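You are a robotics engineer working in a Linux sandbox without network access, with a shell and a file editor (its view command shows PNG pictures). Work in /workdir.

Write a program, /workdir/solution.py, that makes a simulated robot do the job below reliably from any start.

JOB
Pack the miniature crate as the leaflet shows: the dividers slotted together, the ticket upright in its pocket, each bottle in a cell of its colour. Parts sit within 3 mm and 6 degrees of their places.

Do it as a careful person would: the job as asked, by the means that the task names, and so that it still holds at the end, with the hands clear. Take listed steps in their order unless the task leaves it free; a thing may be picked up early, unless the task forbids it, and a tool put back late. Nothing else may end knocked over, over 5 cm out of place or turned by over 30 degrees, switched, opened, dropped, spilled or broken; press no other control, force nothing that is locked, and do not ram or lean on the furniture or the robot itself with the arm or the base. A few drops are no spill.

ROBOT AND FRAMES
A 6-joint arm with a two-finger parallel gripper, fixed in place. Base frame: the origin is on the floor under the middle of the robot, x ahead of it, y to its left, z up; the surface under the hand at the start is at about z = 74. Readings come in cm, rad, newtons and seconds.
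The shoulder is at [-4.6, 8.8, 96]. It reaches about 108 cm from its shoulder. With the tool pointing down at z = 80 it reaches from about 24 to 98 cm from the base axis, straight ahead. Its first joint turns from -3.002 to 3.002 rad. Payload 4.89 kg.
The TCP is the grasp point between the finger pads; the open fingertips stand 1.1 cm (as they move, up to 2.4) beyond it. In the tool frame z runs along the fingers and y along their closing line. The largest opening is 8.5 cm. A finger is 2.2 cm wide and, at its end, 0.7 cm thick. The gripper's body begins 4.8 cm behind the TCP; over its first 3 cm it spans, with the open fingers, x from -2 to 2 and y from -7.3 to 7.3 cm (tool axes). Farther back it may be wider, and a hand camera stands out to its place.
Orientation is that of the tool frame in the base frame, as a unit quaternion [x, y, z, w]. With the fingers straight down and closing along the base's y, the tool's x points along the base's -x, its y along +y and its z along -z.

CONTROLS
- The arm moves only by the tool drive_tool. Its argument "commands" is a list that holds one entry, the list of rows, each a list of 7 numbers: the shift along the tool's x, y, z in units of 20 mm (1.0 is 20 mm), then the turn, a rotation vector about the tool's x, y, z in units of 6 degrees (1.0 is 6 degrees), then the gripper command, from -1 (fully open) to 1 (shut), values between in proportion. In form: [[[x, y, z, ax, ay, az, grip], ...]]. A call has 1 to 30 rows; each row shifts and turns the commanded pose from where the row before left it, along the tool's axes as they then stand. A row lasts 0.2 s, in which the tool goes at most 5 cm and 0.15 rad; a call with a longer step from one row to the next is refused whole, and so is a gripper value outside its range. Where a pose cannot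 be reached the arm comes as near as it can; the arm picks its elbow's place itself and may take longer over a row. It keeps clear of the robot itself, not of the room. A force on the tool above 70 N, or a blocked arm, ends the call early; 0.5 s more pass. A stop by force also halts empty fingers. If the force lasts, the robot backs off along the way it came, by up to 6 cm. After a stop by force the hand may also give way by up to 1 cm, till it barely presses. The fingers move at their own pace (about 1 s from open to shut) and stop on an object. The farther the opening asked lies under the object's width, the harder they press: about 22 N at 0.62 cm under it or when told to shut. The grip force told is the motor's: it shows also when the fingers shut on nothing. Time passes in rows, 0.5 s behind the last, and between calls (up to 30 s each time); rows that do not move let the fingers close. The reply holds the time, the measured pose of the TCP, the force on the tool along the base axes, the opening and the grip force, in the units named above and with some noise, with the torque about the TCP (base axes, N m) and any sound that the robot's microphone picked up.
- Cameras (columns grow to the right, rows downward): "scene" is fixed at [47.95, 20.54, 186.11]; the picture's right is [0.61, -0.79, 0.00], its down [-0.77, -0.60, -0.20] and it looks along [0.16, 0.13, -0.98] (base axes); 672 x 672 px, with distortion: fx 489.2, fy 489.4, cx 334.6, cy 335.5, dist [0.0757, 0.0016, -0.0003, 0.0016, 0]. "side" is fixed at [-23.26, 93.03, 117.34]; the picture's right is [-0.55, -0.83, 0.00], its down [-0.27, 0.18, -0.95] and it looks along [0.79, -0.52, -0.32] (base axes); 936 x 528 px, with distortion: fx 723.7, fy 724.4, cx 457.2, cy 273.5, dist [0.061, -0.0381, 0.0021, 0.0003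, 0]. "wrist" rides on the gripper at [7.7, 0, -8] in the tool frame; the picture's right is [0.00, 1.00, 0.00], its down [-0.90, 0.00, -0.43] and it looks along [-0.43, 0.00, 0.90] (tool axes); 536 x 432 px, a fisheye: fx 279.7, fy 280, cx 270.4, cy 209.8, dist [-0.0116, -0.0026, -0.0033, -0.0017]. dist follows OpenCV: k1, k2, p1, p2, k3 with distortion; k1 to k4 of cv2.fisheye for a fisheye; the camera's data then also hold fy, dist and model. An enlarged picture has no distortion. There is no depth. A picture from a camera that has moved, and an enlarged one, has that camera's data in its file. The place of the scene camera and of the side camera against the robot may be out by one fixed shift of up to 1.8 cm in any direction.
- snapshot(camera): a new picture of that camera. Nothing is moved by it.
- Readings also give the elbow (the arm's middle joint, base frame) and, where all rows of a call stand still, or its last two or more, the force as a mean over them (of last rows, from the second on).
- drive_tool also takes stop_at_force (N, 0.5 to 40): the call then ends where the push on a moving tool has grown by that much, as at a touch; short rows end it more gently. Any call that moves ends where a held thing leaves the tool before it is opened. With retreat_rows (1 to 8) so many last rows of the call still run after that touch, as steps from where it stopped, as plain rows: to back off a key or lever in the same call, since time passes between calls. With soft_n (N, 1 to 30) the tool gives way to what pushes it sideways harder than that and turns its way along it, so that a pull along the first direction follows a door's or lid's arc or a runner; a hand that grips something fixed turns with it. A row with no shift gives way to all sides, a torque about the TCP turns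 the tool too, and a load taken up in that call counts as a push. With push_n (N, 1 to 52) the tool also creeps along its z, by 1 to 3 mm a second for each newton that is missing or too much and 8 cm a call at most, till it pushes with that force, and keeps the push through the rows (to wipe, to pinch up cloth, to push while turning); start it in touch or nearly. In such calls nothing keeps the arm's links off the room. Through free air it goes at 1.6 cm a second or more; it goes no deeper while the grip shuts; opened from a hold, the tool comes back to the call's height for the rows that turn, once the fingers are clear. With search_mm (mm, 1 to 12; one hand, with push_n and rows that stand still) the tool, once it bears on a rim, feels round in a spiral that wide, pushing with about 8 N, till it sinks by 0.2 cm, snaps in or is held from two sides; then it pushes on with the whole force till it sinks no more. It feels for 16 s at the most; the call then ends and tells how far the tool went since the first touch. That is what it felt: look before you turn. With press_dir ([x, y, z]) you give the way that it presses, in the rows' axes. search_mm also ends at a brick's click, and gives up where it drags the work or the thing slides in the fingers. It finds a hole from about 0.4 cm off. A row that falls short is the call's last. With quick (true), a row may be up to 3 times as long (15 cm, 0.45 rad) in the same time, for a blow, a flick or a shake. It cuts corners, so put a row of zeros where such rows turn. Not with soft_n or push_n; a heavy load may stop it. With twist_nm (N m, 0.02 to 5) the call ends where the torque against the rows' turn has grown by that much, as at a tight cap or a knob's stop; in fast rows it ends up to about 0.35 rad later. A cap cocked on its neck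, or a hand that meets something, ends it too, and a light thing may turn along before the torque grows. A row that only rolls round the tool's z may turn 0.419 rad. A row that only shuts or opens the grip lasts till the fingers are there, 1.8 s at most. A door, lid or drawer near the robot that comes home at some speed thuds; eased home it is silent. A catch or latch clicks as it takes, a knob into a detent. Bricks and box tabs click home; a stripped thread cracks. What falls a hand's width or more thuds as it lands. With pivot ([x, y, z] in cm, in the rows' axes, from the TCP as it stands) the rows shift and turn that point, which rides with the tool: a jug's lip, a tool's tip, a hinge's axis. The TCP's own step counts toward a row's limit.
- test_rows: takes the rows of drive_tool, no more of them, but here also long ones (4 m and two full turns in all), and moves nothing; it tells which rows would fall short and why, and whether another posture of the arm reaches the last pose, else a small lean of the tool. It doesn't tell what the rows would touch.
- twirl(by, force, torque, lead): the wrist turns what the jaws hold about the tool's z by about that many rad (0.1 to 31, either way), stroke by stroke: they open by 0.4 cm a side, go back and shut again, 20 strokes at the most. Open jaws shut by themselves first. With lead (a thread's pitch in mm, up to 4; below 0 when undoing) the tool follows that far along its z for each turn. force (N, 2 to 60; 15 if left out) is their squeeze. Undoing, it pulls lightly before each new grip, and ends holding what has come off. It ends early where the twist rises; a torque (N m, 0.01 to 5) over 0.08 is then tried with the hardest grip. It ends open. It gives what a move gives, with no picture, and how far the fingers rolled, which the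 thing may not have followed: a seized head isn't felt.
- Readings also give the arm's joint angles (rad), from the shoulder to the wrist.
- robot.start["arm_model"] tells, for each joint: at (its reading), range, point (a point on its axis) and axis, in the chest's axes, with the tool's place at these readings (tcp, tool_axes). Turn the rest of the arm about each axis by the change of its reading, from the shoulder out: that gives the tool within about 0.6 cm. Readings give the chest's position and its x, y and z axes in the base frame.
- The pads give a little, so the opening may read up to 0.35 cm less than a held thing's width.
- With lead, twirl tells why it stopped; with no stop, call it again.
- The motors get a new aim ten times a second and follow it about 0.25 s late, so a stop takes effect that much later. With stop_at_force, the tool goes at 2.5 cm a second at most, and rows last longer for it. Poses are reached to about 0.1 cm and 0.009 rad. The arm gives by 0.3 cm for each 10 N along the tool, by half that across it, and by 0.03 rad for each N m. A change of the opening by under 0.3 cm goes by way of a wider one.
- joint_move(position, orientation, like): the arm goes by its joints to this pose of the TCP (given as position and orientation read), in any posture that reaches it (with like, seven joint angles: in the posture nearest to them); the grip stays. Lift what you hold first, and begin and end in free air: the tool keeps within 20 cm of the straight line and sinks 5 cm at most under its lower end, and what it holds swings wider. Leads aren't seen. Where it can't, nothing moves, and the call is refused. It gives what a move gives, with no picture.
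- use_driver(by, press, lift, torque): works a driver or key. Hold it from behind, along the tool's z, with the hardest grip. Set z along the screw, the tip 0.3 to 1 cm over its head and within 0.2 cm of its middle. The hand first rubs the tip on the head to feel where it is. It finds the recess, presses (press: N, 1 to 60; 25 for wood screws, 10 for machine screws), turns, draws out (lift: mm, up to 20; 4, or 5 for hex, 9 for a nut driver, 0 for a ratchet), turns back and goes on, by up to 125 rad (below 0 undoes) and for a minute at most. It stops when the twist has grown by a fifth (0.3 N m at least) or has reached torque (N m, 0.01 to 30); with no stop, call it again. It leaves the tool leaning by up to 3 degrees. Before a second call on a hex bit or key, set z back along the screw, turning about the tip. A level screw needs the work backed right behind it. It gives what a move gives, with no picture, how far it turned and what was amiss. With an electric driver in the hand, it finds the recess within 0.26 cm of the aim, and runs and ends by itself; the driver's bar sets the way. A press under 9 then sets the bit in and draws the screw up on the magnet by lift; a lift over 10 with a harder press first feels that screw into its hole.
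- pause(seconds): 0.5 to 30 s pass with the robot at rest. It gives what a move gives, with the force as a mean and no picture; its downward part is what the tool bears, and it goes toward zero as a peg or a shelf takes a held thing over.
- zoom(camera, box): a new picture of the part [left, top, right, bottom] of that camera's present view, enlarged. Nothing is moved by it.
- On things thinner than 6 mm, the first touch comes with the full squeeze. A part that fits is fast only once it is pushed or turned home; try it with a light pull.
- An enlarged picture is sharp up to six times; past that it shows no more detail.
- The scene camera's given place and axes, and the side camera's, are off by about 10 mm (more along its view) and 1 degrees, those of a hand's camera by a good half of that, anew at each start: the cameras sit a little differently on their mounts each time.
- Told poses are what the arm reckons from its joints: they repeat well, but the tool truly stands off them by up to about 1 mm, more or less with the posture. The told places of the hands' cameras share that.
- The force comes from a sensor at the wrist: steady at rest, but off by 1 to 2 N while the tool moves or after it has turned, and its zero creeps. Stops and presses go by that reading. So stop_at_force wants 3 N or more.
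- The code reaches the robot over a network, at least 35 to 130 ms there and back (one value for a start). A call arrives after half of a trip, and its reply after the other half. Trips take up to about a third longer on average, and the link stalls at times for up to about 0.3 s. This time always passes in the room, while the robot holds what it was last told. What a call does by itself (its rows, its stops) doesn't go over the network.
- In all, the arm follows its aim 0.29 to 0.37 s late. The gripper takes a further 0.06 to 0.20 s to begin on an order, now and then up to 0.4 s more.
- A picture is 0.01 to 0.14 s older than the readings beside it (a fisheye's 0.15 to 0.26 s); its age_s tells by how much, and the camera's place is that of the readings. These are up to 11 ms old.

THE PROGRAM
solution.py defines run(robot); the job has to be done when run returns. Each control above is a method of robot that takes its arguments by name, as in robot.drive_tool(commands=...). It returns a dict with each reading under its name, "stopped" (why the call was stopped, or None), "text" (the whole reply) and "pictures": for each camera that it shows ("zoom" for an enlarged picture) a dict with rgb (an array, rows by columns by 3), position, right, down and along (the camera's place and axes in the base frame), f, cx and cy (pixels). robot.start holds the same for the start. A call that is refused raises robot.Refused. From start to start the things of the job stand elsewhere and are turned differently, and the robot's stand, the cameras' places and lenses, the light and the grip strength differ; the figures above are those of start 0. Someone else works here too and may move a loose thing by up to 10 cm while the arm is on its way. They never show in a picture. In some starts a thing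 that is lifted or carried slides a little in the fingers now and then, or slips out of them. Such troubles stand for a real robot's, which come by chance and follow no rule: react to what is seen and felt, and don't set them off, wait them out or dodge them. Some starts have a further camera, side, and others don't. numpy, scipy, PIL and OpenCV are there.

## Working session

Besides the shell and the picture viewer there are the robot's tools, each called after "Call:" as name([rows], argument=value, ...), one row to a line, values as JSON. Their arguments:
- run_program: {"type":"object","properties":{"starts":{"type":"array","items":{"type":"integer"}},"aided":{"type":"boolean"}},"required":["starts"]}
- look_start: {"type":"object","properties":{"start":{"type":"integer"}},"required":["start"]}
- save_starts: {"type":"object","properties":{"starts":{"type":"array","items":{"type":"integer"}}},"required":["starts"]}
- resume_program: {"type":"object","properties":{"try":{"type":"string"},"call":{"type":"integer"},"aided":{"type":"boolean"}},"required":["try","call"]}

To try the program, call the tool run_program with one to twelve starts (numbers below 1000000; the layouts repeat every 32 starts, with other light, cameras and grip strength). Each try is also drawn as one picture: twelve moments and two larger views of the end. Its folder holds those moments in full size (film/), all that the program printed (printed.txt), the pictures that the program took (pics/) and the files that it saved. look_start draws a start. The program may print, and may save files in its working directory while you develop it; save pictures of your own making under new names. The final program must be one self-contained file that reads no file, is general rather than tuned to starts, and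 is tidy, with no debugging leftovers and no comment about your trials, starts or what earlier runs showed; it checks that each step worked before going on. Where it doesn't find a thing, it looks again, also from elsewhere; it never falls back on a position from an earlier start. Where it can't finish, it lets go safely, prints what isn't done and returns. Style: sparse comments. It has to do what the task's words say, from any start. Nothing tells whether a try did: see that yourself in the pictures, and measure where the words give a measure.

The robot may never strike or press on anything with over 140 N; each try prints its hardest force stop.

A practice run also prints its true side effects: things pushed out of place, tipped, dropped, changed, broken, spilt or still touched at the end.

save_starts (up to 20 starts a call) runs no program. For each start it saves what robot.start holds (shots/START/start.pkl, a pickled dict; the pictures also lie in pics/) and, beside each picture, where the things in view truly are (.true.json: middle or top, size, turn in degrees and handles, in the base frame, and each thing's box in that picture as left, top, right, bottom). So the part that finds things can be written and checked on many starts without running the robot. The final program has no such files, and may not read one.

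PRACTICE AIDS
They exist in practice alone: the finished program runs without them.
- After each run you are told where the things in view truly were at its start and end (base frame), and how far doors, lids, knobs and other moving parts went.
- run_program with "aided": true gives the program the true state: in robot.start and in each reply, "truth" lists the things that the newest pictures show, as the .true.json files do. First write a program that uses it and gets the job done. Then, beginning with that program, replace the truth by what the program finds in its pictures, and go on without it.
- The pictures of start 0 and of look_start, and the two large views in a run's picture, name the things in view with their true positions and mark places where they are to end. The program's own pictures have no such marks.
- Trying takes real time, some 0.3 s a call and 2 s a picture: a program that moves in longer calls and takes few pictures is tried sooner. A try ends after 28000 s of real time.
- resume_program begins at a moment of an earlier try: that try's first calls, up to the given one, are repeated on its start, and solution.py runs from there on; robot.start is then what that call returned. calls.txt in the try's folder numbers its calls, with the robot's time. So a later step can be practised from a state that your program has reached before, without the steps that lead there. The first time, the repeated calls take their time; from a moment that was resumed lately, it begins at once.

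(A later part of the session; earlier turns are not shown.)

Call:
run_program(starts=[2,3,4,5,6,7], aided=true)

```text
start 2: the program ran to its end; ended at 437 s after 262 calls; force stops 0; side effects: none; picture: runs/008_start2/film.png
truly, at the start (base frame, cm): long divider middle [33.7, 87.7, 77.6], turned -62.0 degrees; long divider middle [37.3, 89.6, 77.6], turned -62.0 degrees; short divider middle [23.1, 82.1, 77.6], turned -62.0 degrees; short divider middle [26.7, 84.0, 77.6], turned -62.0 degrees; short divider middle [30.2, 85.9, 77.6], turned -62.0 degrees; batch ticket middle [19.7, 80.3, 77.9], turned -62.0 degrees; round red miniature middle [51.3, 28.7, 78.9], turned 7.0 degrees; round blue miniature middle [63.4, 66.9, 78.9], turned 99.0 degrees; round white miniature middle [48.8, 75.2, 78.9], turned 33.0 degrees; round red miniature middle [52.5, 43.5, 78.9], turned 115.0 degrees; round blue miniature middle [39.8, 48.8, 78.9], turned -105.0 degrees; round white miniature middle [77.4, 48.2, 78.9], turned 4.0 degrees; round red miniature middle [64.1, 28.9, 78.9], turned -10.0 degrees; round blue miniature middle [54.4, 58.7, 78.9], turned -86.0 degrees; round white miniature middle [70.4, 52.6, 78.9], turned 62.0 degrees; round red miniature middle [64.7, 57.4, 78.9], turned 124.0 degrees
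truly, at the end (base frame, cm): long divider middle [42.1, 67.5, 77.4], turned -45.0 degrees; long divider middle [39.2, 64.6, 77.4], turned -45.0 degrees; short divider middle [37.7, 68.9, 77.4], turned -135.0 degrees; short divider middle [43.5, 63.2, 77.4], turned -135.0 degrees; short divider middle [40.6, 66.0, 77.4], turned -135.0 degrees; batch ticket middle [35.5, 61.5, 79.6], turned -45.0 degrees; round red miniature middle [39.3, 73.3, 79.3], turned 21.0 degrees; round blue miniature middle [39.4, 61.7, 79.3], turned 78.0 degrees; round white miniature middle [33.4, 67.6, 79.3], turned 18.0 degrees; round red miniature middle [47.9, 64.6, 79.3], turned 118.0 degrees; round blue miniature middle [42.1, 70.4, 79.3], turned -115.0 degrees; round white miniature middle [39.2, 67.6, 79.3], turned 15.0 degrees; round red miniature middle [42.1, 64.6, 79.3], turned 9.0 degrees; round blue miniature middle [45.0, 61.7, 79.3], turned -91.0 degrees; round white miniature middle [45.0, 67.5, 79.3], turned 68.0 degrees; round red miniature middle [36.3, 64.7, 79.3], turned 125.0 degrees
ture [-0.24 -0.04  5.18] tilt 0 z [84.6, 94.4]
  pic 84 wrist bottle above t None
    truth round blue miniature [39.3, 61.7, 89.5] off [ 0.15  0.08 -0.05] yaw 78.0 tilt 0 [3.5, 3.5, 9.8]
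move [39.06 61.7  91.43] miss [ 0.02 -0.04  0.01] [ 0.004  0.005 -0.003] F [ 0.7 -0.2 -0.2] w 1.88 36.3 t 408.1    HELD round blue miniature [-0.25 -0.08  5.14] tilt 0 z [81.4, 91.2]
move [39.06 61.7  84.38] miss [0.04 0.01 0.06] [-0.002  0.003  0.002] F [-0.4 -0.3 -0.8] w 1.88 36.7 t 412.3  {'stop_at_force': 6}  HELD round blue miniature [-0.28  0.04  5.14] tilt 0 z [74.4, 84.2]
gap [ 0.07223326 -0.00801777  0.01028429]
fingers 2.9 -> 2.88 0.1 F [-0.5  0.  -0.9] t 413.6  mean force: [-0.37, -0.08, -0.9]
move [39.06 61.7  92.38] miss [0.08 0.01 0.05] [-0.     0.003  0.002] F [-0.1  0.1 -1.1] w 2.88 0.1 t 415.0   
  pic 85 wrist bottle placed t None
    truth round blue miniature [39.4, 61.7, 79.3] off [ 0.27  0.   -0.  ] yaw 78.0 tilt 0 [3.5, 3.5, 9.8]
bottle white [78.8 63.3 74. ] lean -20.0
move [78.34 63.13 91.02] miss [ 0.01 -0.03 -0.1 ] [-0.005 -0.004  0.005] F [-0.1  1.8  0.3] w 5.49 0.1 t 418.4   
  pic 86 wrist bottle hover t None
fit 0.821875 [0.1  0.01 0.   0.   0.   0.  ] 0.883495145631068
move [77.14 63.38 87.02] miss [ 0.05 -0.01 -0.08] [-0.002 -0.004 -0.003] F [0.4 1.8 0.2] w 3.81 0.1 t 420.2   
move [77.14 63.38 84.02] miss [ 0.   -0.03  0.03] [ 0.006 -0.002 -0.002] F [0.  0.2 0.1] w 3.81 0.0 t 422.6  {'stop_at_force': 6} 
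fingers 0 -> 1.96 37.1 F [0.  0.3 0.6] t 424.1  mean force: [-0.13, 0.2, 0.34] HELD round red miniature [-27.38 -10.33  -4.79] tilt 0 z [74.4, 84.2]
  pic 87 wrist bottle gripped t None
move [41.54 58.73 94.76] miss [-0.02 -0.08  0.  ] [-0.002 -0.    -0.006] F [ 0.1 -0.1 -0.7] w 1.96 37.3 t 428.4    HELD round blue miniature [-6.96 -3.24 13.92] tilt 0 z [74.4, 84.2]
  pic 88 wrist bottle above t None
move [41.54 58.73 91.46] miss [0.03 0.04 0.04] [0.003 0.002 0.005] F [-0.7  0.2 -1. ] w 1.96 36.6 t 430.2    HELD round blue miniature [-5.97 -3.01 10.83] tilt 0 z [74.4, 84.2]
move [41.54 58.73 84.41] miss [-0.    0.06  0.07] [0.001 0.002 0.004] F [ 0.2 -0.4  1.7] w 1.96 37.0 t 434.4  {'stop_at_force': 6}  HELD round blue miniature [-3.55 -3.05  4.24] tilt 0 z [74.4, 84.2]
gap [0.01313448 0.07697517 0.02096877]
fingers 2.9 -> 2.91 0.1 F [ 0.  -0.4  0.5] t 435.9  mean force: [0.13, -0.31, 1.45]
move [41.54 58.73 92.41] miss [-0.    0.07  0.03] [ 0.006 -0.    -0.003] F [ 0.3 -0.3 -0.3] w 2.91 0.0 t 437.3   
  pic 89 wrist bottle placed t None

start 3: the program ran to its end; ended at 406 s after 262 calls; force stops 0; side effects: none; picture: runs/008_start3/film.png
truly, at the start (base frame, cm): long divider middle [31.4, 73.6, 77.6], turned -16.0 degrees; long divider middle [32.5, 77.4, 77.6], turned -16.0 degrees; short divider middle [28.1, 62.0, 77.6], turned -16.0 degrees; short divider middle [29.2, 65.9, 77.6], turned -16.0 degrees; short divider middle [30.3, 69.7, 77.6], turned -16.0 degrees; batch ticket middle [27.1, 58.3, 77.9], turned -16.0 degrees; round red miniature middle [75.2, 52.8, 78.9], turned -24.0 degrees; round blue miniature middle [69.7, 61.6, 78.9], turned -65.0 degrees; round white miniature middle [89.7, 34.7, 78.9], turned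 139.0 degrees; round red miniature middle [39.3, 45.2, 78.9], turned -92.0 degrees; round blue miniature middle [94.0, 40.2, 78.9], turned 21.0 degrees; round white miniature middle [65.3, 37.8, 78.9], turned 61.0 degrees; round red miniature middle [54.6, 33.8, 78.9], turned -74.0 degrees; round blue miniature middle [85.0, 31.5, 78.9], turned -123.0 degrees; round white miniature middle [82.8, 50.2, 78.9], turned -103.0 degrees; round red miniature middle [72.7, 40.2, 78.9], turned -2.0 degrees
truly, at the end (base frame, cm): long divider middle [56.2, 53.4, 77.4], turned -45.0 degrees; long divider middle [65.6, 60.5, 77.0], turned 89.0 degrees; short divider middle [51.9, 54.8, 77.4], turned 45.0 degrees; short divider middle [63.3, 42.5, 74.5], turned 45.0 degrees; short divider middle [53.8, 55.3, 82.5], turned 42.0 degrees; batch ticket middle [50.2, 46.3, 79.5], turned -43.0 degrees; round red miniature middle [53.3, 47.3, 79.3], turned 4.0 degrees; round blue miniature middle [57.0, 45.4, 78.4], turned -48.0 degrees; round white miniature middle [47.6, 53.4, 79.3], turned 148.0 degrees; round red miniature middle [53.4, 59.3, 79.3], turned -101.0 degrees; round blue miniature middle [56.8, 48.2, 81.3], turned 165.0 degrees; round white miniature middle [59.9, 56.6, 81.5], turned 12.0 degrees; round red miniature middle [62.3, 50.4, 79.3], turned -56.0 degrees; round blue miniature middle [85.2, 31.3, 78.9], turned -109.0 degrees; round white miniature middle [70.7, 36.2, 75.8], turned 89.0 degrees; round red miniature middle [55.6, 51.4, 79.5], turned 10.0 degrees
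ked; the commanded pose now lies on the row's line, as far along as the tool got HELD round blue miniature [-2.25 -0.02  4.33] tilt 20 z [79.9, 90.6]
gap [0.09896694 0.37957684 5.70677203]
fingers 2.9 -> 2.91 0.1 F [ 0.9 -0.2 -0.2] t 386.0  mean force: [0.56, 0.85, -0.16]
move [52.88 47.64 98.14] miss [ 0.06 -0.09 -0.06] [-0.003  0.     0.001] F [ 0.   0.2 -0.8] w 2.91 0.0 t 387.4   
  pic 85 wrist bottle placed t None
bottle white [83. 50. 74.] lean -10.0
move [82.77 49.94 91.08] miss [0.06 0.   0.09] [-0.006  0.004  0.   ] F [ 0.  -0.5 -0.4] w 5.5 0.0 t 390.4   
  pic 86 wrist bottle hover t None
fit 0.82857144 [0.09 0.   0.   0.   0.   0.  ] 0.9223300970873787
    truth round white miniature [82.8, 50.2, 78.9] off [-0.08 -0.06  0.  ] yaw -103.0 tilt 0 [3.5, 3.5, 9.8]
move [82.65 50.22 87.08] miss [-0.03  0.02  0.01] [0.003 0.001 0.001] F [-0.1 -0.4 -0.2] w 3.84 0.1 t 392.1   
move [82.65 50.22 84.08] miss [-0.01  0.03 -0.05] [ 0.003 -0.001  0.001] F [ 0.2  0.1 -0.4] w 3.84 0.1 t 394.6  {'stop_at_force': 6} 
fingers 0 -> 1.95 27.2 F [0.4 0.3 0. ] t 396.0  mean force: [0.27, 0.11, -0.2] HELD round white miniature [-0.74  0.09  5.08] tilt 0 z [74.0, 83.8]
  pic 87 wrist bottle gripped t None
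move [56.08 44.78 94.73] miss [ 0.   -0.07 -0.06] [ 0.004  0.001 -0.005] F [ 0.1  0.2 -0.7] w 1.92 26.7 t 400.0    HELD round white miniature [-0.68  0.06  5.13] tilt 0 z [84.6, 94.4]
  pic 88 wrist bottle above t None
    truth round white miniature [56.3, 44.7, 89.5] off [-0.03 -0.02 -0.04] yaw -108.0 tilt 0 [3.5, 3.5, 9.8]
move [56.08 44.78 91.43] miss [ 0.01 -0.05 -0.01] [-0.006 -0.001 -0.004] F [ 0.6 -1.1  0.1] w 1.92 27.4 t 401.8    HELD round white miniature [-0.58  0.04  5.1 ] tilt 2 z [81.4, 91.3]
move [56.08 44.78 84.38] miss [ 0.04 -0.04  6.72] [-0.     0.001 -0.003] F [ 0.9  0.4 -0.5] w 1.92 26.8 t 403.2 stopped in row 4: the force on the tool changed by as much as was asked; the commanded pose now lies on the row's line, as far along as the tool got {'stop_at_force': 6} stopped in row 4: the force on the tool changed by as much as was asked; the commanded pose now lies on the row's line, as far along as the tool got HELD round white miniature [-0.61  0.08  5.07] tilt 2 z [81.0, 91.0]
gap [ 0.05764936 -0.04087712  6.67035154]
fingers 2.9 -> 2.91 0.0 F [ 0.3 -0.2 -0.7] t 405.0  mean force: [0.16, -0.22, -0.63]
move [56.09 44.74 99.1 ] miss [-0.04  0.04  0.08] [-0.     0.001 -0.003] F [ 0.4 -0.2 -1.3] w 2.91 0.0 t 406.3   
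  pic 89 wrist bottle placed t None

start 4: the program ran to its end; ended at 393 s after 263 calls; force stops 0; side effects: none; picture: runs/008_start4/film.png
truly, at the start (base frame, cm): long divider middle [24.4, 92.8, 77.6], turned -44.0 degrees; long divider middle [27.2, 95.7, 77.6], turned -44.0 degrees; short divider middle [16.1, 84.2, 77.6], turned -44.0 degrees; short divider middle [18.9, 87.1, 77.6], turned -44.0 degrees; short divider middle [21.6, 90.0, 77.6], turned -44.0 degrees; batch ticket middle [13.4, 81.3, 77.9], turned -44.0 degrees; round red miniature middle [32.9, 56.7, 78.9], turned 124.0 degrees; round blue miniature middle [52.5, 30.4, 78.9], turned -62.0 degrees; round white miniature middle [59.4, 65.2, 78.9], turned 94.0 degrees; round red miniature middle [28.5, 79.8, 78.9], turned -42.0 degrees; round blue miniature middle [37.3, 51.3, 78.9], turned -81.0 degrees; round white miniature middle [68.7, 63.9, 78.9], turned 35.0 degrees; round red miniature middle [69.5, 33.7, 78.9], turned -17.0 degrees; round blue miniature middle [59.2, 39.9, 78.9], turned -75.0 degrees; round white miniature middle [76.5, 51.2, 78.9], turned -91.0 degrees; round red miniature middle [50.7, 52.7, 78.9], turned -175.0 degrees
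truly, at the end (base frame, cm): long divider middle [42.2, 67.6, 77.4], turned -45.0 degrees; long divider middle [40.6, 63.0, 77.4], turned -52.0 degrees; short divider middle [16.4, 84.3, 77.6], turned -44.0 degrees; short divider middle [45.7, 66.9, 81.4], turned -132.0 degrees; short divider middle [40.7, 66.2, 79.8], turned 45.0 degrees; batch ticket middle [31.7, 60.0, 74.1], turned -45.0 degrees; round red miniature middle [39.2, 73.4, 79.3], turned 104.0 degrees; round blue miniature middle [42.2, 70.5, 79.3], turned -56.0 degrees; round white miniature middle [59.7, 64.9, 78.9], turned 95.0 degrees; round red miniature middle [21.1, 73.9, 75.8], turned -172.0 degrees; round blue miniature middle [36.1, 70.6, 79.6], turned -101.0 degrees; round white miniature middle [33.4, 67.8, 80.0], turned 15.0 degrees; round red miniature middle [42.1, 60.5, 80.4], turned -132.0 degrees; round blue miniature middle [34.2, 50.6, 75.8], turned -31.0 degrees; round white miniature middle [38.7, 68.6, 80.8], turned -78.0 degrees; round red miniature middle [50.5, 52.7, 78.9], turned -177.0 degrees
 tool changed by as much as was asked; the commanded pose now lies on the row's line, as far along as the tool got {'stop_at_force': 6} stopped in row 4: the force on the tool changed by as much as was asked; the commanded pose now lies on the row's line, as far along as the tool got HELD round red miniature [ 1.98  2.09 11.02] tilt 108 z [76.6, 84.3]
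gap [-0.08375814  0.19215037  6.86078819]
fingers 2.9 -> 2.9 0.0 F [-0.3  0.1 -0.4] t 372.9  mean force: [-0.15, 0.05, -0.13]
move [39.09 61.81 99.34] miss [0.   0.   0.01] [ 0.002 -0.002  0.004] F [ 0.5 -0.2 -0.5] w 2.9 0.2 t 374.1   
  pic 86 wrist bottle placed t None
bottle white [79.4 59.2 74. ] lean -14.999999999999998
move [79.02 59.06 91.05] miss [ 0.01 -0.11  0.08] [-0.004 -0.001 -0.001] F [-0.1 -0.2 -0.1] w 5.51 0.0 t 377.7   
  pic 87 wrist bottle hover t None
fit 0.83653605 [0.09 0.01 0.   0.   0.   0.  ] 0.7692307692307693
move [79.17 59.06 87.05] miss [0.06 0.02 0.04] [0.003 0.004 0.002] F [ 0.  -0.1  0.3] w 3.8 0.2 t 379.3   
move [79.17 59.06 84.05] miss [-0.04  0.05  0.02] [0.003 0.004 0.002] F [-0.1  0.4 -0.4] w 3.8 0.0 t 381.8  {'stop_at_force': 6} 
fingers 0 -> 1.95 25.8 F [-0.5  0.7  0. ] t 383.3  mean force: [-0.22, 0.5, -0.13] HELD round white miniature [-17.83 -10.93   0.56] tilt 0 z [74.0, 83.8]
  pic 88 wrist bottle gripped t None
move [41.69 58.95 94.78] miss [-0.01  0.02  0.  ] [-0.004 -0.002 -0.002] F [ 0.1  0.3 -1.4] w 1.91 26.3 t 387.6    HELD round red miniature [-3.15 -1.22 13.93] tilt 108 z [76.7, 84.4]
  pic 89 wrist bottle above t None
move [41.69 58.95 91.48] miss [-0.07  0.12  1.27] [0.013 0.015 0.002] F [-3.5  0.2 22.7] w 1.91 25.7 t 389.4    HELD round red miniature [-2.81 -0.98 12.05] tilt 108 z [76.6, 84.3]
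move [41.69 58.95 84.43] miss [-0.02  0.1   8.2 ] [ 0.005  0.006 -0.001] F [-0.8  0.4  0.1] w 1.91 26.4 t 390.4 stopped in row 2: the force on the tool changed by as much as was asked; the commanded pose now lies on the row's line, as far along as the tool got {'stop_at_force': 6} stopped in row 2: the force on the tool changed by as much as was asked; the commanded pose now lies on the row's line, as far along as the tool got HELD round red miniature [-2.69 -1.1  11.84] tilt 108 z [76.6, 84.3]
gap [0.04330234 0.15920841 8.15250633]
fingers 2.9 -> 2.9 0.0 F [-0.6  0.1  0. ] t 391.7  mean force: [-0.52, 0.29, -0.06]
move [ 41.63  59.05 100.63] miss [ 0.01 -0.11  0.03] [ 0.001 -0.002  0.   ] F [-0.1  0.3 -0.1] w 2.9 0.1 t 393.0   
  pic 90 wrist bottle placed t None

start 5: the program ran to its end; ended at 439 s after 264 calls; force stops 0; side effects: none; picture: runs/008_start5/film.png
truly, at the start (base frame, cm): long divider middle [29.4, 72.3, 77.6], turned -46.0 degrees; long divider middle [32.3, 75.1, 77.6], turned -46.0 degrees; short divider middle [20.7, 64.0, 77.6], turned -46.0 degrees; short divider middle [23.6, 66.8, 77.6], turned -46.0 degrees; short divider middle [26.5, 69.6, 77.6], turned -46.0 degrees; batch ticket middle [17.9, 61.3, 77.9], turned -46.0 degrees; round red miniature middle [61.2, 40.6, 78.9], turned -146.0 degrees; round blue miniature middle [87.7, 51.9, 78.9], turned -109.0 degrees; round white miniature middle [46.8, 39.2, 78.9], turned 14.0 degrees; round red miniature middle [69.2, 59.8, 78.9], turned 127.0 degrees; round blue miniature middle [38.3, 32.2, 78.9], turned -25.0 degrees; round white miniature middle [68.5, 44.3, 78.9], turned 5.0 degrees; round red miniature middle [61.8, 67.4, 78.9], turned 178.0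 degrees; round blue miniature middle [78.6, 36.9, 78.9], turned -23.0 degrees; round white miniature middle [44.8, 73.1, 78.9], turned -16.0 degrees; round red miniature middle [60.4, 17.5, 78.9], turned -13.0 degrees
truly, at the end (base frame, cm): long divider middle [52.6, 57.0, 77.4], turned -45.0 degrees; long divider middle [49.7, 54.1, 77.4], turned -45.0 degrees; short divider middle [48.2, 58.4, 77.4], turned -135.0 degrees; short divider middle [54.0, 52.6, 77.4], turned -135.0 degrees; short divider middle [26.5, 69.6, 77.6], turned -46.0 degrees; batch ticket middle [45.5, 51.5, 79.7], turned -45.0 degrees; round red miniature middle [58.5, 54.2, 79.3], turned -138.0 degrees; round blue miniature middle [49.8, 51.2, 79.3], turned -114.0 degrees; round white miniature middle [55.6, 56.9, 79.3], turned 14.0 degrees; round red miniature middle [52.8, 54.0, 79.3], turned 128.0 degrees; round blue miniature middle [52.8, 59.7, 79.3], turned -25.0 degrees; round white miniature middle [44.0, 57.1, 79.3], turned 8.0 degrees; round red miniature middle [46.9, 54.0, 79.3], turned 173.0 degrees; round blue miniature middle [55.6, 51.2, 79.3], turned -4.0 degrees; round white miniature middle [52.7, 48.2, 79.3], turned -33.0 degrees; round red miniature middle [49.8, 62.8, 79.3], turned 14.0 degrees
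0 z [81.5, 91.3]
move [49.1  51.17 84.32] miss [-0.03 -0.01  0.01] [ 0.002  0.001 -0.002] F [0.1 0.2 0.7] w 1.95 36.5 t 411.9  {'stop_at_force': 6}  HELD round blue miniature [-1.46  0.04  4.87] tilt 0 z [74.4, 84.2]
gap [-0.0222339   0.00533813 -0.03934873]
fingers 2.9 -> 2.92 0.1 F [-0.2  0.1 -0.1] t 413.8  mean force: [0.09, 0.11, -0.04]
move [49.1  51.17 92.32] miss [-0.01 -0.04 -0.02] [ 0.002  0.001 -0.002] F [ 0.  -0.5 -0.8] w 2.92 0.1 t 415.1   
  pic 85 wrist bottle placed t None
    truth round blue miniature [49.8, 51.2, 79.3] off [ 0.16 -0.05 -0.  ] yaw -114.0 tilt 0 [3.5, 3.5, 9.8]
bottle white [44.3 74.2 74. ] lean -0.0
move [44.31 74.17 91.1 ] miss [ 0.07 -0.04 -0.04] [-0.001  0.002  0.004] F [-0.9 -0.6 -3.2] w 5.54 0.0 t 420.2   
  pic 86 wrist bottle hover t None
fit 0.88235295 [-0.04 -0.06  0.    0.    0.    0.  ] 0.8365384615384616
    truth round white miniature [44.8, 73.1, 78.9] off [ 0.21 -0.05  0.  ] yaw -16.0 tilt 0 [3.5, 3.5, 9.8]
move [44.59 73.15 87.1 ] miss [-0.03  0.04  0.01] [-0.001  0.002  0.003] F [-0.5 -0.4 -2.7] w 3.82 0.0 t 422.0   
move [44.59 73.15 84.1 ] miss [ 0.01  0.02 -0.02] [-0.001  0.002  0.003] F [-0.5 -0.1 -0.5] w 3.82 0.1 t 424.6  {'stop_at_force': 6} 
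fingers 0 -> 1.91 36.5 F [ 0.3 -0.3  0. ] t 426.2  mean force: [0.09, -0.25, -0.25] HELD round white miniature [-0.   -0.12  5.18] tilt 1 z [74.0, 83.8]
  pic 87 wrist bottle gripped t None
move [52.56 48.36 94.78] miss [0.03 0.04 0.01] [-0.003 -0.001  0.002] F [ 0.  -0.1 -1.5] w 1.91 36.9 t 430.1    HELD round white miniature [ 0.06 -0.1   5.19] tilt 0 z [84.7, 94.5]
  pic 88 wrist bottle above t None
    truth round white miniature [52.6, 48.3, 89.6] off [ 0.03 -0.11 -0.01] yaw -33.0 tilt 0 [3.5, 3.5, 9.8]
move [52.56 48.36 91.48] miss [ 0.01  0.01 -0.02] [-0.003 -0.001  0.002] F [ 0.1 -0.4 -2. ] w 1.91 36.6 t 432.0    HELD round white miniature [ 0.03 -0.09  5.16] tilt 0 z [81.4, 91.2]
move [52.56 48.36 84.43] miss [ 0.01 -0.03  0.09] [0.007 0.001 0.003] F [ 0.   0.2 -1.2] w 1.91 36.8 t 436.2  {'stop_at_force': 6}  HELD round white miniature [-0.01 -0.16  5.12] tilt 1 z [74.4, 84.3]
gap [ 0.0558077  -0.07823545  0.04019673]
fingers 2.9 -> 2.89 0.1 F [-0.2 -0.2  0.1] t 437.3  mean force: [-0.21, -0.01, -0.39]
move [52.56 48.36 92.43] miss [-0.06 -0.04  0.09] [0.007 0.001 0.003] F [ 0.1  0.5 -0.3] w 2.89 0.1 t 438.7   
  pic 89 wrist bottle placed t None
    truth round white miniature [52.7, 48.2, 79.3] off [ 0.16 -0.15 -0.  ] yaw -33.0 tilt 0 [3.5, 3.5, 9.8]

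start 6: the program ran to its end; ended at 51 s after 31 calls; force stops 0; side effects: none; picture: runs/008_start6/film.png
truly, at the start (base frame, cm): long divider middle [38.2, 80.1, 77.6], turned -27.0 degrees; long divider middle [40.0, 83.7, 77.6], turned -27.0 degrees; short divider middle [32.8, 69.4, 77.6], turned -27.0 degrees; short divider middle [34.6, 72.9, 77.6], turned -27.0 degrees; short divider middle [36.4, 76.5, 77.6], turned -27.0 degrees; batch ticket middle [31.1, 65.9, 77.9], turned -27.0 degrees; round red miniature middle [83.7, 45.9, 78.9], turned -117.0 degrees; round blue miniature middle [76.1, 35.0, 78.9], turned -1.0 degrees; round white miniature middle [80.6, 40.0, 78.9], turned -13.0 degrees; round red miniature middle [71.6, 54.9, 78.9], turned 11.0 degrees; round blue miniature middle [44.6, 40.2, 78.9], turned -161.0 degrees; round white miniature middle [71.1, 25.3, 78.9], turned -67.0 degrees; round red miniature middle [68.4, 31.2, 78.9], turned -133.0 degrees; round blue miniature middle [67.0, 49.6, 78.9], turned -93.0 degrees; round white miniature middle [53.5, 37.8, 78.9], turned 125.0 degrees; round red miniature middle [46.8, 33.4, 78.9], turned 73.0 degrees
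truly, at the end (base frame, cm): long divider middle [52.7, 56.9, 77.4], turned -45.0 degrees; long divider middle [40.0, 83.6, 77.6], turned -27.0 degrees; short divider middle [32.8, 69.4, 77.6], turned -27.0 degrees; short divider middle [34.6, 72.9, 77.6], turned -27.0 degrees; short divider middle [36.4, 76.5, 77.6], turned -27.0 degrees; batch ticket middle [31.1, 65.9, 77.9], turned -27.0 degrees; round red miniature middle [83.7, 45.9, 78.9], turned -117.0 degrees; round blue miniature middle [76.1, 35.0, 78.9], turned -1.0 degrees; round white miniature middle [80.6, 40.0, 78.9], turned -13.0 degrees; round red miniature middle [71.6, 54.9, 78.9], turned 11.0 degrees; round blue miniature middle [44.6, 40.2, 78.9], turned -161.0 degrees; round white miniature middle [71.1, 25.3, 78.9], turned -67.0 degrees; round red miniature middle [68.4, 31.2, 78.9], turned -133.0 degrees; round blue miniature middle [67.0, 49.6, 78.9], turned -93.0 degrees; round white miniature middle [53.5, 37.8, 78.9], turned 125.0 degrees; round red miniature middle [46.8, 33.4, 78.9], turned 73.0 degrees
 0.001 -0.003] F [-0.1 -0.3  0.8] w 5.12 0.0 t 32.2   
  pic 10 wrist long divider hover t None
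plate long divider [-0.197  0.059 -0.019 -0.008  0.    -0.002] 0.96 [38.24 80.03 80.58] -27.067670810874276
    truth long divider [38.2, 80.1, 77.6] off [-0.03  0.09  0.02] yaw -27.0 tilt 0 [16.8, 0.3, 6.0]
move [38.24 80.03 83.88] miss [0.06 0.01 0.04] [-0.007  0.004  0.006] F [-0.1 -0.8  0.9] w 2.05 0.1 t 34.0   
move [38.24 80.03 80.68] miss [ 0.    0.03 -0.03] [ 0.002 -0.007  0.006] F [ 0.2  0.  -0.3] w 2.05 0.2 t 36.5  {'stop_at_force': 6} 
fingers 0 -> 0.29 32.1 F [ 0.1  0.3 -0.2] t 38.1  mean force: [0.06, 0.06, -0.23] HELD long divider [ 0.03 -0.06  3.05] tilt 0 z [74.6, 80.6]
  pic 11 wrist long divider gripped t None
    truth long divider [38.2, 80.0, 77.6] off [-0.04 -0.03  0.02] yaw -27.0 tilt 0 [16.8, 0.3, 6.0]
move [38.24 80.03 83.18] miss [ 0.02  0.02 -0.04] [ 0.002 -0.007 -0.002] F [ 0.1  0.2 -1.1] w 0.29 32.2 t 40.0    HELD long divider [ 0.05 -0.06  3.04] tilt 0 z [77.1, 83.1]
move [52.75 56.95 87.27] miss [-0.01 -0.04 -0.03] [-0.     0.002 -0.001] F [-0.1 -0.5  0.1] w 0.29 31.6 t 43.3    HELD long divider [ 0.04 -0.03  3.04] tilt 0 z [81.2, 87.2]
  pic 12 wrist long divider above t None
    truth long divider [52.7, 56.9, 84.2] off [-0.02  0.01  0.03] yaw -45.0 tilt 0 [16.8, 0.3, 6.0]
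  pic 13 scene long divider above t None
move [52.75 56.95 80.42] miss [-0.   -0.01  0.04] [-0.001 -0.    -0.001] F [ 0.3 -0.1  0.5] w 0.29 31.9 t 48.3  {'stop_at_force': 6}  HELD long divider [ 0.03 -0.06  3.06] tilt 0 z [74.4, 80.4]
gap [-0.00211697 -0.01126459 -0.00878577]
fingers 1.6 -> 1.6 0.0 F [ 0.3 -0.1 -0.3] t 49.5  mean force: [0.26, 0.07, 0.05]
move [52.75 56.95 87.42] miss [-0.03 -0.04 -0.02] [-0.001 -0.    -0.001] F [ 0.1 -0.2 -0.9] w 1.6 0.0 t 50.9   
  pic 14 wrist long divider placed t None
    truth long divider [52.7, 56.9, 77.4] off [-0.04 -0.02  0.  ] yaw -45.0 tilt 0 [16.8, 0.3, 6.0]
Traceback (most recent call last):
  File "solution.py", line 970, in run
    Job(robot).run()
    ~~~~~~~~~~~~~~^^
  File "solution.py", line 949, in run
    self.put_plate(5, crate * standing(0, -PITCH / 2, top, 0))
    ~~~~~~~~~~~~~~^^^^^^^^^^^^^^^^^^^^^^^^^^^^^^^^^^^^^^^^^^^^
  File "solution.py", line 847, in put_plate
    grip, target = self.plate_options(plate, source, targets)
                   ~~~~~~~~~~~~~~~~~~^^^^^^^^^^^^^^^^^^^^^^^^
  File "solution.py", line 840, in plate_options
    raise Trouble("out of reach")
<run_path>.Trouble: out of reach

start 7: the program ran to its end; ended at 408 s after 262 calls; force stops 0; side effects: none; picture: runs/008_start7/film.png
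truly, at the start (base frame, cm): long divider middle [30.2, 66.6, 77.6], turned -48.0 degrees; long divider middle [33.2, 69.3, 77.6], turned -48.0 degrees; short divider middle [21.2, 58.6, 77.6], turned -48.0 degrees; short divider middle [24.2, 61.3, 77.6], turned -48.0 degrees; short divider middle [27.2, 64.0, 77.6], turned -48.0 degrees; batch ticket middle [18.3, 56.1, 77.9], turned -48.0 degrees; round red miniature middle [61.3, 37.1, 78.9], turned -168.0 degrees; round blue miniature middle [73.9, 40.4, 78.9], turned 42.0 degrees; round white miniature middle [53.6, 23.9, 78.9], turned -155.0 degrees; round red miniature middle [50.7, 57.1, 78.9], turned 47.0 degrees; round blue miniature middle [51.4, 17.2, 78.9], turned -175.0 degrees; round white miniature middle [55.0, 33.0, 78.9], turned -125.0 degrees; round red miniature middle [88.9, 42.0, 78.9], turned -22.0 degrees; round blue miniature middle [74.8, 22.8, 78.9], turned -46.0 degrees; round white miniature middle [59.2, 51.1, 78.9], turned 40.0 degrees; round red miniature middle [36.9, 34.5, 78.9], turned -41.0 degrees
truly, at the end (base frame, cm): long divider middle [45.6, 49.9, 77.4], turned -45.0 degrees; long divider middle [42.7, 47.0, 77.4], turned -45.0 degrees; short divider middle [41.2, 51.3, 77.4], turned -135.0 degrees; short divider middle [47.0, 45.5, 77.4], turned -135.0 degrees; short divider middle [44.1, 48.4, 77.4], turned -135.0 degrees; batch ticket middle [39.1, 43.8, 79.6], turned -45.0 degrees; round red miniature middle [51.5, 47.0, 79.3], turned -156.0 degrees; round blue miniature middle [42.8, 44.0, 79.3], turned 57.0 degrees; round white miniature middle [48.5, 49.9, 79.3], turned -137.0 degrees; round red miniature middle [45.6, 47.1, 79.3], turned 41.0 degrees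; round blue miniature middle [45.7, 52.8, 79.3], turned -150.0 degrees; round white miniature middle [36.9, 49.9, 79.3], turned -114.0 degrees; round red miniature middle [39.9, 47.1, 79.3], turned -20.0 degrees; round blue miniature middle [48.6, 44.1, 79.3], turned -19.0 degrees; round white miniature middle [45.6, 41.1, 79.3], turned 42.0 degrees; round red miniature middle [42.8, 55.7, 79.3], turned -45.0 degrees
 5.21] tilt 1 z [81.4, 91.3]
move [42.68 44.21 84.43] miss [ 0.04 -0.13  0.06] [ 0.     0.003 -0.001] F [-0.2 -1.2  1.9] w 1.94 41.6 t 386.4  {'stop_at_force': 6}  HELD round blue miniature [ 0.03 -0.03  5.19] tilt 1 z [74.4, 84.2]
gap [ 0.01761841 -0.15012102  0.00994421]
fingers 2.9 -> 2.89 0.0 F [ 0.4 -0.3 -0.2] t 387.7  mean force: [0.24, -0.58, 0.34]
move [42.68 44.21 92.43] miss [-0.   -0.05 -0.03] [ 0.     0.003 -0.001] F [ 0.3 -0.7 -0.8] w 2.89 0.1 t 388.9   
  pic 85 wrist bottle placed t None
    truth round blue miniature [42.8, 44.0, 79.3] off [ 0.11 -0.24 -0.  ] yaw 57.0 tilt 0 [3.5, 3.5, 9.8]
bottle white [59.3 50.9 74. ] lean -0.0
move [59.33 50.86 91.1 ] miss [-0.    0.03  0.01] [ 0.003 -0.003 -0.005] F [-0.3 -0.6  0.2] w 5.59 0.0 t 391.3   
  pic 86 wrist bottle hover t None
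fit 1.0 [-0.05 -0.04  0.    0.    0.    0.  ] 0.8076923076923077
    truth round white miniature [59.2, 51.1, 78.9] off [ 0.07 -0.17  0.  ] yaw 40.0 tilt 0 [3.5, 3.5, 9.8]
move [59.13 51.27 87.1 ] miss [ 0.01 -0.05 -0.01] [-0.004  0.     0.004] F [0.3 0.  0.2] w 3.8 0.0 t 392.9   
move [59.13 51.27 84.1 ] miss [ 0.   -0.06 -0.01] [-0.004  0.     0.004] F [-0.3 -0.4  0.1] w 3.8 0.0 t 395.2  {'stop_at_force': 6} 
fingers 0 -> 1.98 41.6 F [ 0.3 -0.4  0.4] t 396.6  mean force: [-0.15, -0.36, 0.35] HELD round white miniature [ 0.1  -0.07  5.21] tilt 1 z [74.0, 83.8]
  pic 87 wrist bottle gripped t None
move [45.61 41.29 94.81] miss [-0.03  0.06 -0.  ] [0.003 0.003 0.005] F [-0.2 -0.3 -0.3] w 1.98 41.6 t 400.0    HELD round white miniature [ 0.07 -0.12  5.21] tilt 1 z [84.7, 94.6]
  pic 88 wrist bottle above t None
    truth round white miniature [45.6, 41.2, 89.6] off [ 0.03 -0.19  0.  ] yaw 41.0 tilt 1 [3.5, 3.5, 9.8]
move [45.61 41.29 91.51] miss [-0.02 -0.05  0.04] [ 0.001  0.003 -0.006] F [ 0.1 -0.4 -0.5] w 1.98 41.3 t 401.8    HELD round white miniature [ 0.07 -0.11  5.25] tilt 1 z [81.4, 91.3]
move [45.61 41.29 84.46] miss [ 0.01 -0.02  0.03] [ 0.001  0.003 -0.006] F [-0.2 -1.1  0.7] w 1.98 42.0 t 405.9  {'stop_at_force': 6}  HELD round white miniature [ 0.12 -0.11  5.19] tilt 1 z [74.4, 84.2]
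gap [-0.00541064 -0.0469001  -0.02010427]
fingers 2.9 -> 2.93 0.1 F [-0.2 -0.3 -0.1] t 406.9  mean force: [-0.32, -0.34, 0.01]
move [45.61 41.29 92.46] miss [-0.   -0.01 -0.07] [0.001 0.003 0.003] F [-0.4 -0.1 -1.1] w 2.93 0.1 t 408.2   
  pic 89 wrist bottle placed t None
    truth round white miniature [45.6, 41.1, 79.3] off [-0.   -0.25 -0.  ] yaw 42.0 tilt 0 [3.5, 3.5, 9.8]
```

```bash
cd /workdir/runs; for s in 2 3 4 5 6 7; do echo "== $s"; grep -E "^calib" 008_start$s/printed.txt | tail -1 | cut -c1-150; grep -E "^plan|^bottles|NOT FOUND|^rack" 008_start$s/printed.txt | cut -c1-200; done; echo; grep -E "HELD|^fingers 0|^gap|^plate|truth.*(divider|ticket)" 008_start3/printed.txt | sed -E 's/miss \[[^]]*\] \[[^]]*\]//; s/the force on the tool changed.*got/FSTOP/; s/mean force: \[[^]]*\]//' | cut -c1-190 | head -75
```

```text
== 2
calib [40.579 66.047 74.   ] -45.01625070287429 [-4.318e-01  9.000e-04 -6.092e-01  2.700e-03 -5.000e-04  3.400e-03] 0.931924882629108 0.00828322338102
plan (np.int32(162), np.int32(150), np.int32(452), np.int32(327)) ['red', 'blue', 'white', 'red', 'blue', 'white', 'red', 'blue', 'white', 'red', 'blue', 'white']
rack score 0.9496761367483748 [28.42 84.73 -1.09] -62.62428700779899
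bottles 12
== 3
calib [54.867 52.012 74.   ] -44.96754442701924 [ 0.119   0.2989  0.2963 -0.0098  0.0027  0.0034] 0.9389671361502347 0.011266411934020448
plan (np.int32(118), np.int32(143), np.int32(414), np.int32(324)) ['red', 'blue', 'white', 'red', 'blue', 'white', 'red', 'blue', 'white', 'red', 'blue', 'white']
rack score 0.9356395725524183 [29.96 67.7  -0.28] -15.836623610465862
bottles 12
== 4
calib [40.646 66.168 74.   ] -45.171005316301404 [ 4.213e-01 -1.137e-01  1.310e-01  1.000e-04  7.000e-03 -3.400e-03] 0.9647887323943662 0.009070208617
plan (np.int32(129), np.int32(145), np.int32(436), np.int32(326)) ['red', 'blue', 'white', 'red', 'blue', 'white', 'red', 'blue', 'white', 'red', 'blue', 'white']
rack score 0.9440891798527856 [20.4  88.55  5.52] 316.52417296462284
bottles 12
NOT FOUND
== 5
calib [51.086 55.597 74.   ] -44.927567596681136 [ 0.209  -0.2454  0.946  -0.0011 -0.0059 -0.003 ] 0.9612676056338029 0.009337235445849856
plan (np.int32(111), np.int32(132), np.int32(416), np.int32(328)) None
rack score 0.9319877283619199 [25.01 68.03 -0.8 ] -45.836623610465864
bottles 12
== 6
calib [51.282 55.482 74.   ] -45.31305644983318 [ 6.4610e-01  1.0010e-01  1.5053e+00  1.9000e-03 -5.0000e-04  5.2000e-03] 0.9096244131455399 0.0112811
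plan (np.int32(107), np.int32(138), np.int32(416), np.int32(330)) ['red', 'blue', 'white', 'red', 'blue', 'white', 'red', 'blue', 'white', 'red', 'blue', 'white']
rack score 0.9309063578760901 [35.66 74.54  5.81] 333.02535746439065
== 7
calib [44.129 48.595 74.   ] -44.81775627005673 [ 0.1773  0.1544  1.7596  0.0124 -0.0033 -0.0022] 0.8485915492957746 0.007801500425021146
plan (np.int32(160), np.int32(120), np.int32(484), np.int32(329)) ['red', 'blue', 'white', 'red', 'blue', 'white', 'red', 'blue', 'white', 'red', 'blue', 'white']
rack score 0.8826934038236278 [25.65 62.73  5.43] 311.3788716582482
bottles 12

plate long divider [-0.15   0.057 -0.017 -0.     0.     0.005] 0.9339622641509434 [31.47 73.57 80.58] -15.560067045980812
    truth long divider [31.4, 73.6, 77.6] off [-0.07  0.03  0.02] yaw -16.0 tilt 0 [16.8, 0.3, 6.0]
fingers 0 -> 0.29 22.3 F [ 0.1 -1.2 -0.5] t 37.2   HELD long divider [ 0.07 -0.04  3.09] tilt 0 z [74.6, 80.6]
    truth long divider [31.4, 73.6, 77.6] off [-0.07  0.03  0.02] yaw -16.0 tilt 0 [16.8, 0.3, 6.0]
move [31.47 73.57 83.18]  F [ 0.3  0.1 -0.9] w 0.29 22.4 t 39.0    HELD long divider [0.11 0.06 3.1 ] tilt 0 z [77.1, 83.1]
move [56.36 53.51 87.31]  F [ 2.3  0.  -1.3] w 0.29 22.0 t 42.6    HELD long divider [0.07 0.02 3.09] tilt 0 z [81.2, 87.3]
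    truth long divider [56.3, 53.6, 84.2] off [0.01 0.11 0.02] yaw -45.0 tilt 0 [16.8, 0.3, 6.0]
move [56.36 53.51 80.46]  F [-0.5  0.4  0.4] w 0.29 22.0 t 45.2 stopped in row 10: FSTOP HELD long divider [0.12 0.02 3.02] tilt 1 z [79.0, 85.1]
gap [ 0.01078705 -0.01227339  4.61334882]
    truth long divider [56.2, 53.4, 77.4] off [-0.12 -0.06  0.  ] yaw -45.0 tilt 0 [16.8, 0.3, 6.0]
plate long divider [-0.136  0.093 -0.015 -0.003  0.     0.005] 0.8533333333333334 [32.58 77.44 80.59] -15.561442281543297
    truth long divider [32.5, 77.5, 77.6] off [-0.08  0.06  0.01] yaw -16.0 tilt 0 [16.8, 0.3, 6.0]
fingers 0 -> 0.29 21.9 F [-0.3  0.1  0.6] t 56.8   HELD long divider [0.14 0.03 3.06] tilt 0 z [74.6, 80.6]
    truth long divider [32.5, 77.5, 77.6] off [-0.08  0.06  0.01] yaw -16.0 tilt 0 [16.8, 0.3, 6.0]
move [32.58 77.44 83.19]  F [-0.5  0.  -0.6] w 0.29 21.9 t 58.6    HELD long divider [0.14 0.03 3.11] tilt 0 z [77.1, 83.1]
move [53.44 50.54 87.27]  F [ 1.9 -0.6 -0.8] w 0.0 21.9 t 61.4 stopped in row 12: the held thing left the tool; the commanded pose is now the measured one  stopped in row 12: the held thing 
move [53.44 50.54 80.42]  F [-0.3  0.3 -0.6] w 0.0 22.2 t 68.1  {'stop_at_force': 6}  HELD long divider [-0.27  3.94  2.92] tilt 0 z [74.4, 80.4]
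gap [-0.19684305  0.24523431 -0.16439007]
plate short divider [-0.006 -0.209 -0.    -0.018  0.     0.003] 0.7222222222222222 [30.44 69.42 80.6 ] -15.658729996648452
    truth short divider [30.3, 69.6, 77.6] off [-0.13  0.23 -0.  ] yaw -16.0 tilt 4 [12.7, 0.3, 6.0]
fingers 0 -> 0.61 26.8 F [-0.6 -1.2  1.7] t 83.9   HELD short divider [ 0.23 -0.07  3.12] tilt 0 z [74.6, 80.6]
    truth short divider [30.2, 69.4, 77.6] off [-0.24 -0.02  0.  ] yaw -17.0 tilt 0 [12.7, 0.3, 6.0]
move [30.44 69.42 83.2 ]  F [ 0.2  0.1 -0.8] w 0.61 26.6 t 85.7    HELD short divider [ 0.21 -0.07  3.09] tilt 0 z [77.0, 83.1]
move [54.86 52.   87.32]  F [-3.4 -1.   1.2] w 0.61 26.8 t 89.2    HELD short divider [ 0.23 -0.16  3.15] tilt 0 z [81.1, 87.2]
    truth short divider [54.9, 51.8, 84.1] off [-0.03 -0.28 -0.03] yaw 44.0 tilt 0 [12.7, 0.3, 6.0]
move [54.86 52.   80.47]  F [0.3 0.3 1.1] w 0.61 26.9 t 91.7 stopped in row 9: FSTOP HELD short divider [ 0.21 -0.17  3.16] tilt 0 z [78.9, 85.0]
gap [0.0459684  0.06847094 4.53955598]
plate short divider [-0.048 -0.314 -0.004 -0.009  0.    -0.003] 0.9523809523809523 [29.28 65.48 80.6 ] -16.009218676797424
    truth short divider [29.1, 65.5, 77.6] off [-0.17  0.04  0.  ] yaw -16.0 tilt 0 [12.7, 0.3, 6.0]
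fingers 0 -> 0.32 22.0 F [-0.6 -0.5 -0.4] t 103.8   HELD short divider [0.19 0.03 3.1 ] tilt 1 z [74.6, 80.6]
    truth short divider [29.1, 65.6, 77.6] off [-0.18  0.12  0.  ] yaw -16.0 tilt 1 [12.7, 0.3, 6.0]
move [29.28 65.48 83.2 ]  F [ 0.2  0.9 -0.3] w 0.29 21.8 t 105.6    HELD short divider [0.17 0.04 3.12] tilt 0 z [77.1, 83.1]
move [57.71 49.14 87.3 ]  F [-3.5 -0.7  1.4] w 0.29 22.0 t 109.1    HELD short divider [ 0.14 -0.04  3.07] tilt 1 z [81.2, 87.3]
    truth short divider [57.7, 49.0, 84.3] off [-0.11 -0.12  0.03] yaw 45.0 tilt 1 [12.7, 0.3, 6.0]
move [57.71 49.14 80.45]  F [-0.1  0.1  1.6] w 0.29 21.6 t 110.7 stopped in row 5: FSTOP HELD short divider [ 0.15 -0.05  3.11] tilt 1 z [80.9, 86.9]
gap [0.02429516 0.02197441 6.50643005]
plate short divider [-0.069 -0.261 -0.01  -0.008  0.    -0.001] 0.9761904761904762 [28.18 61.69 80.59] -15.92118202361142
    truth short divider [28.0, 61.7, 77.6] off [-0.18  0.03  0.01] yaw -16.0 tilt 0 [12.7, 0.3, 6.0]
fingers 0 -> 0.29 21.3 F [-0.3 -0.7 -0.3] t 122.3   HELD short divider [ 0.2  -0.02  3.05] tilt 0 z [74.6, 80.6]
    truth short divider [28.0, 61.7, 77.6] off [-0.18  0.01  0.01] yaw -16.0 tilt 0 [12.7, 0.3, 6.0]
move [28.18 61.69 83.19]  F [-0.3 -0.5 -1. ] w 0.29 22.5 t 124.1    HELD short divider [ 0.18 -0.03  3.06] tilt 0 z [77.1, 83.1]
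move [51.99 54.9  87.26]  F [-3.9 -1.3  0.9] w 0.29 22.0 t 127.7    HELD short divider [0.17 0.02 3.11] tilt 0 z [81.1, 87.1]
    truth short divider [51.9, 54.7, 84.1] off [-0.09 -0.1  -0.05] yaw 45.0 tilt 0 [12.7, 0.3, 6.0]
move [51.99 54.9  80.41]  F [ 0.4 -0.2 -0.6] w 0.29 21.7 t 130.3 stopped in row 10: FSTOP HELD short divider [ 0.21 -0.04  3.09] tilt 0 z [78.8, 84.9]
gap [ 0.03031641 -0.03476541  4.4296516 ]
    truth short divider [51.9, 54.8, 77.4] off [-0.07 -0.11  0.  ] yaw 45.0 tilt 0 [12.7, 0.3, 6.0]
plate ticket [ 0.21  -0.265 -0.    -0.018  0.    -0.012] 0.9418604651162791 [27.36 57.76 81.2 ] -16.511180871906163
    truth batch ticket [26.9, 57.8, 77.9] off [-0.44  0.09 -0.  ] yaw -16.0 tilt 0 [5.6, 0.2, 6.6]
fingers 0 -> 0.16 19.7 F [-0.2 -1.4 -0.4] t 141.5   HELD batch ticket [-1.06 -0.02  3.69] tilt 0 z [74.6, 81.2]
    truth batch ticket [26.9, 57.9, 77.9] off [-0.46  0.14  0.  ] yaw -17.0 tilt 0 [5.6, 0.2, 6.6]
move [25.87 58.21 84.1 ]  F [ 0.   0.  -0.4] w 0.16 19.8 t 143.3    HELD batch ticket [-1.06  0.02  3.73] tilt 0 z [77.1, 83.7]
move [48.92 48.26 89.59]  F [ 0.9  0.8 -1.3] w 0.16 20.4 t 146.2    HELD batch ticket [-1.16  0.03  3.67] tilt 0 z [82.5, 89.1]
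    truth batch ticket [49.8, 47.5, 85.8] off [-0.24  0.3   0.02] yaw -45.0 tilt 0 [5.6, 0.2, 6.6]
move [48.71 48.05 86.79]  F [ 1.7  0.9 -1. ] w 0.16 20.2 t 147.3    HELD batch ticket [-1.13 -0.03  3.65] tilt 0 z [79.8, 86.4]
move [48.89 48.22 84.99]  F [ 0.  -0.6  0.1] w 0.16 20.2 t 150.0  {'stop_at_force': 4}  HELD batch ticket [-1.13 -0.01  3.69] tilt 0 z [78.0, 84.6]
move [48.92 48.26 82.14]  F [-0.1  0.1  0.6] w 0.16 20.4 t 151.7 stopped in row 5: FSTOP HELD batch ticket [-1.13  0.03  3.7 ] tilt 0 z [77.4, 84.0]
gap [-0.0538333  -0.08961796  2.20581784]
    truth batch ticket [50.2, 46.9, 79.6] off [ 0.18 -0.26  1.1 ] yaw -45.0 tilt 25 [5.6, 0.2, 6.6]
fingers 0 -> 1.95 27.1 F [ 0.2  0.  -0.3] t 166.9   HELD round red miniature [ 0.09 -0.02  5.2 ] tilt 0 z [74.0, 83.8]
move [53.43 59.26 94.8 ]  F [-0.1  0.5 -1.3] w 1.95 27.2 t 170.5    HELD round red miniature [0.05 0.03 5.23] tilt 0 z [84.6, 94.5]
move [53.43 59.26 91.5 ]  F [ 0.2  0.5 -1.4] w 1.95 26.6 t 172.3    HELD round red miniature [ 0.08 -0.02  5.24] tilt 0 z [81.4, 91.3]
move [53.43 59.26 84.45]  F [0.  0.2 2.2] w 1.95 27.0 t 176.6  {'stop_at_force': 6}  HELD round red miniature [ 0.06 -0.05  5.23] tilt 0 z [74.4, 84.2]
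gap [-0.03742597 -0.00245224  0.0301402 ]
fingers 0 -> 1.95 26.8 F [-0.4  0.5  0. ] t 188.4   HELD round blue miniature [ 0.07 -0.03  5.24] tilt 0 z [74.0, 83.8]
move [56.31 56.3  94.84]  F [-0.9  0.5  1.1] w 0.0 19.4 t 190.3 stopped in row 7: the held thing left the tool; the commanded pose is now the measured one  stopped in row 7: the held thing l
move [56.31 56.3  91.54]  F [-1.6 -0.3  0.8] w 0.0 19.4 t 196.7    HELD short divider [ 4.17 -4.96 10.73] tilt 77 z [79.2, 82.4]
move [56.31 56.3  84.49]  F [-0.2  0.4  0.5] w 0.0 19.5 t 200.8  {'stop_at_force': 6}  HELD round red miniature [0.04 4.21 5.13] tilt 0 z [74.4, 84.2]
gap [ 0.03267261 -0.04648363 -0.12995108]
fingers 0 -> 1.95 26.2 F [-0.1  0.1 -0.4] t 211.9   HELD round white miniature [ 0.16 -0.02  5.2 ] tilt 0 z [74.0, 83.8]
move [59.19 53.47 94.8 ]  F [-0.8  0.  -0.3] w 1.95 27.0 t 215.3    HELD round white miniature [ 0.11 -0.05  5.22] tilt 0 z [84.6, 94.4]
move [59.19 53.47 91.5 ]  F [-1.2  0.2  0.3] w 1.95 27.1 t 217.2    HELD round white miniature [ 0.14 -0.05  5.2 ] tilt 0 z [81.4, 91.2]
move [59.19 53.47 84.45]  F [ 0.7  0.5 -0.3] w 1.95 26.6 t 218.9 stopped in row 6: FSTOP HELD round white miniature [ 0.09 -0.02  5.28] tilt 0 z [80.3, 90.1]
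gap [0.03564451 0.0424198  5.98006644]
fingers 0 -> 1.92 27.1 F [ 0.  -0.6  0.3] t 230.1   HELD round red miniature [ 0.08 -0.09  5.21] tilt 0 z [74.0, 83.8]
move [62.1  50.57 94.81]  F [-1.  -0.4 -1.2] w 1.92 26.8 t 233.7    HELD round red miniature [ 0.1  -0.05  5.18] tilt 0 z [84.8, 94.6]
```

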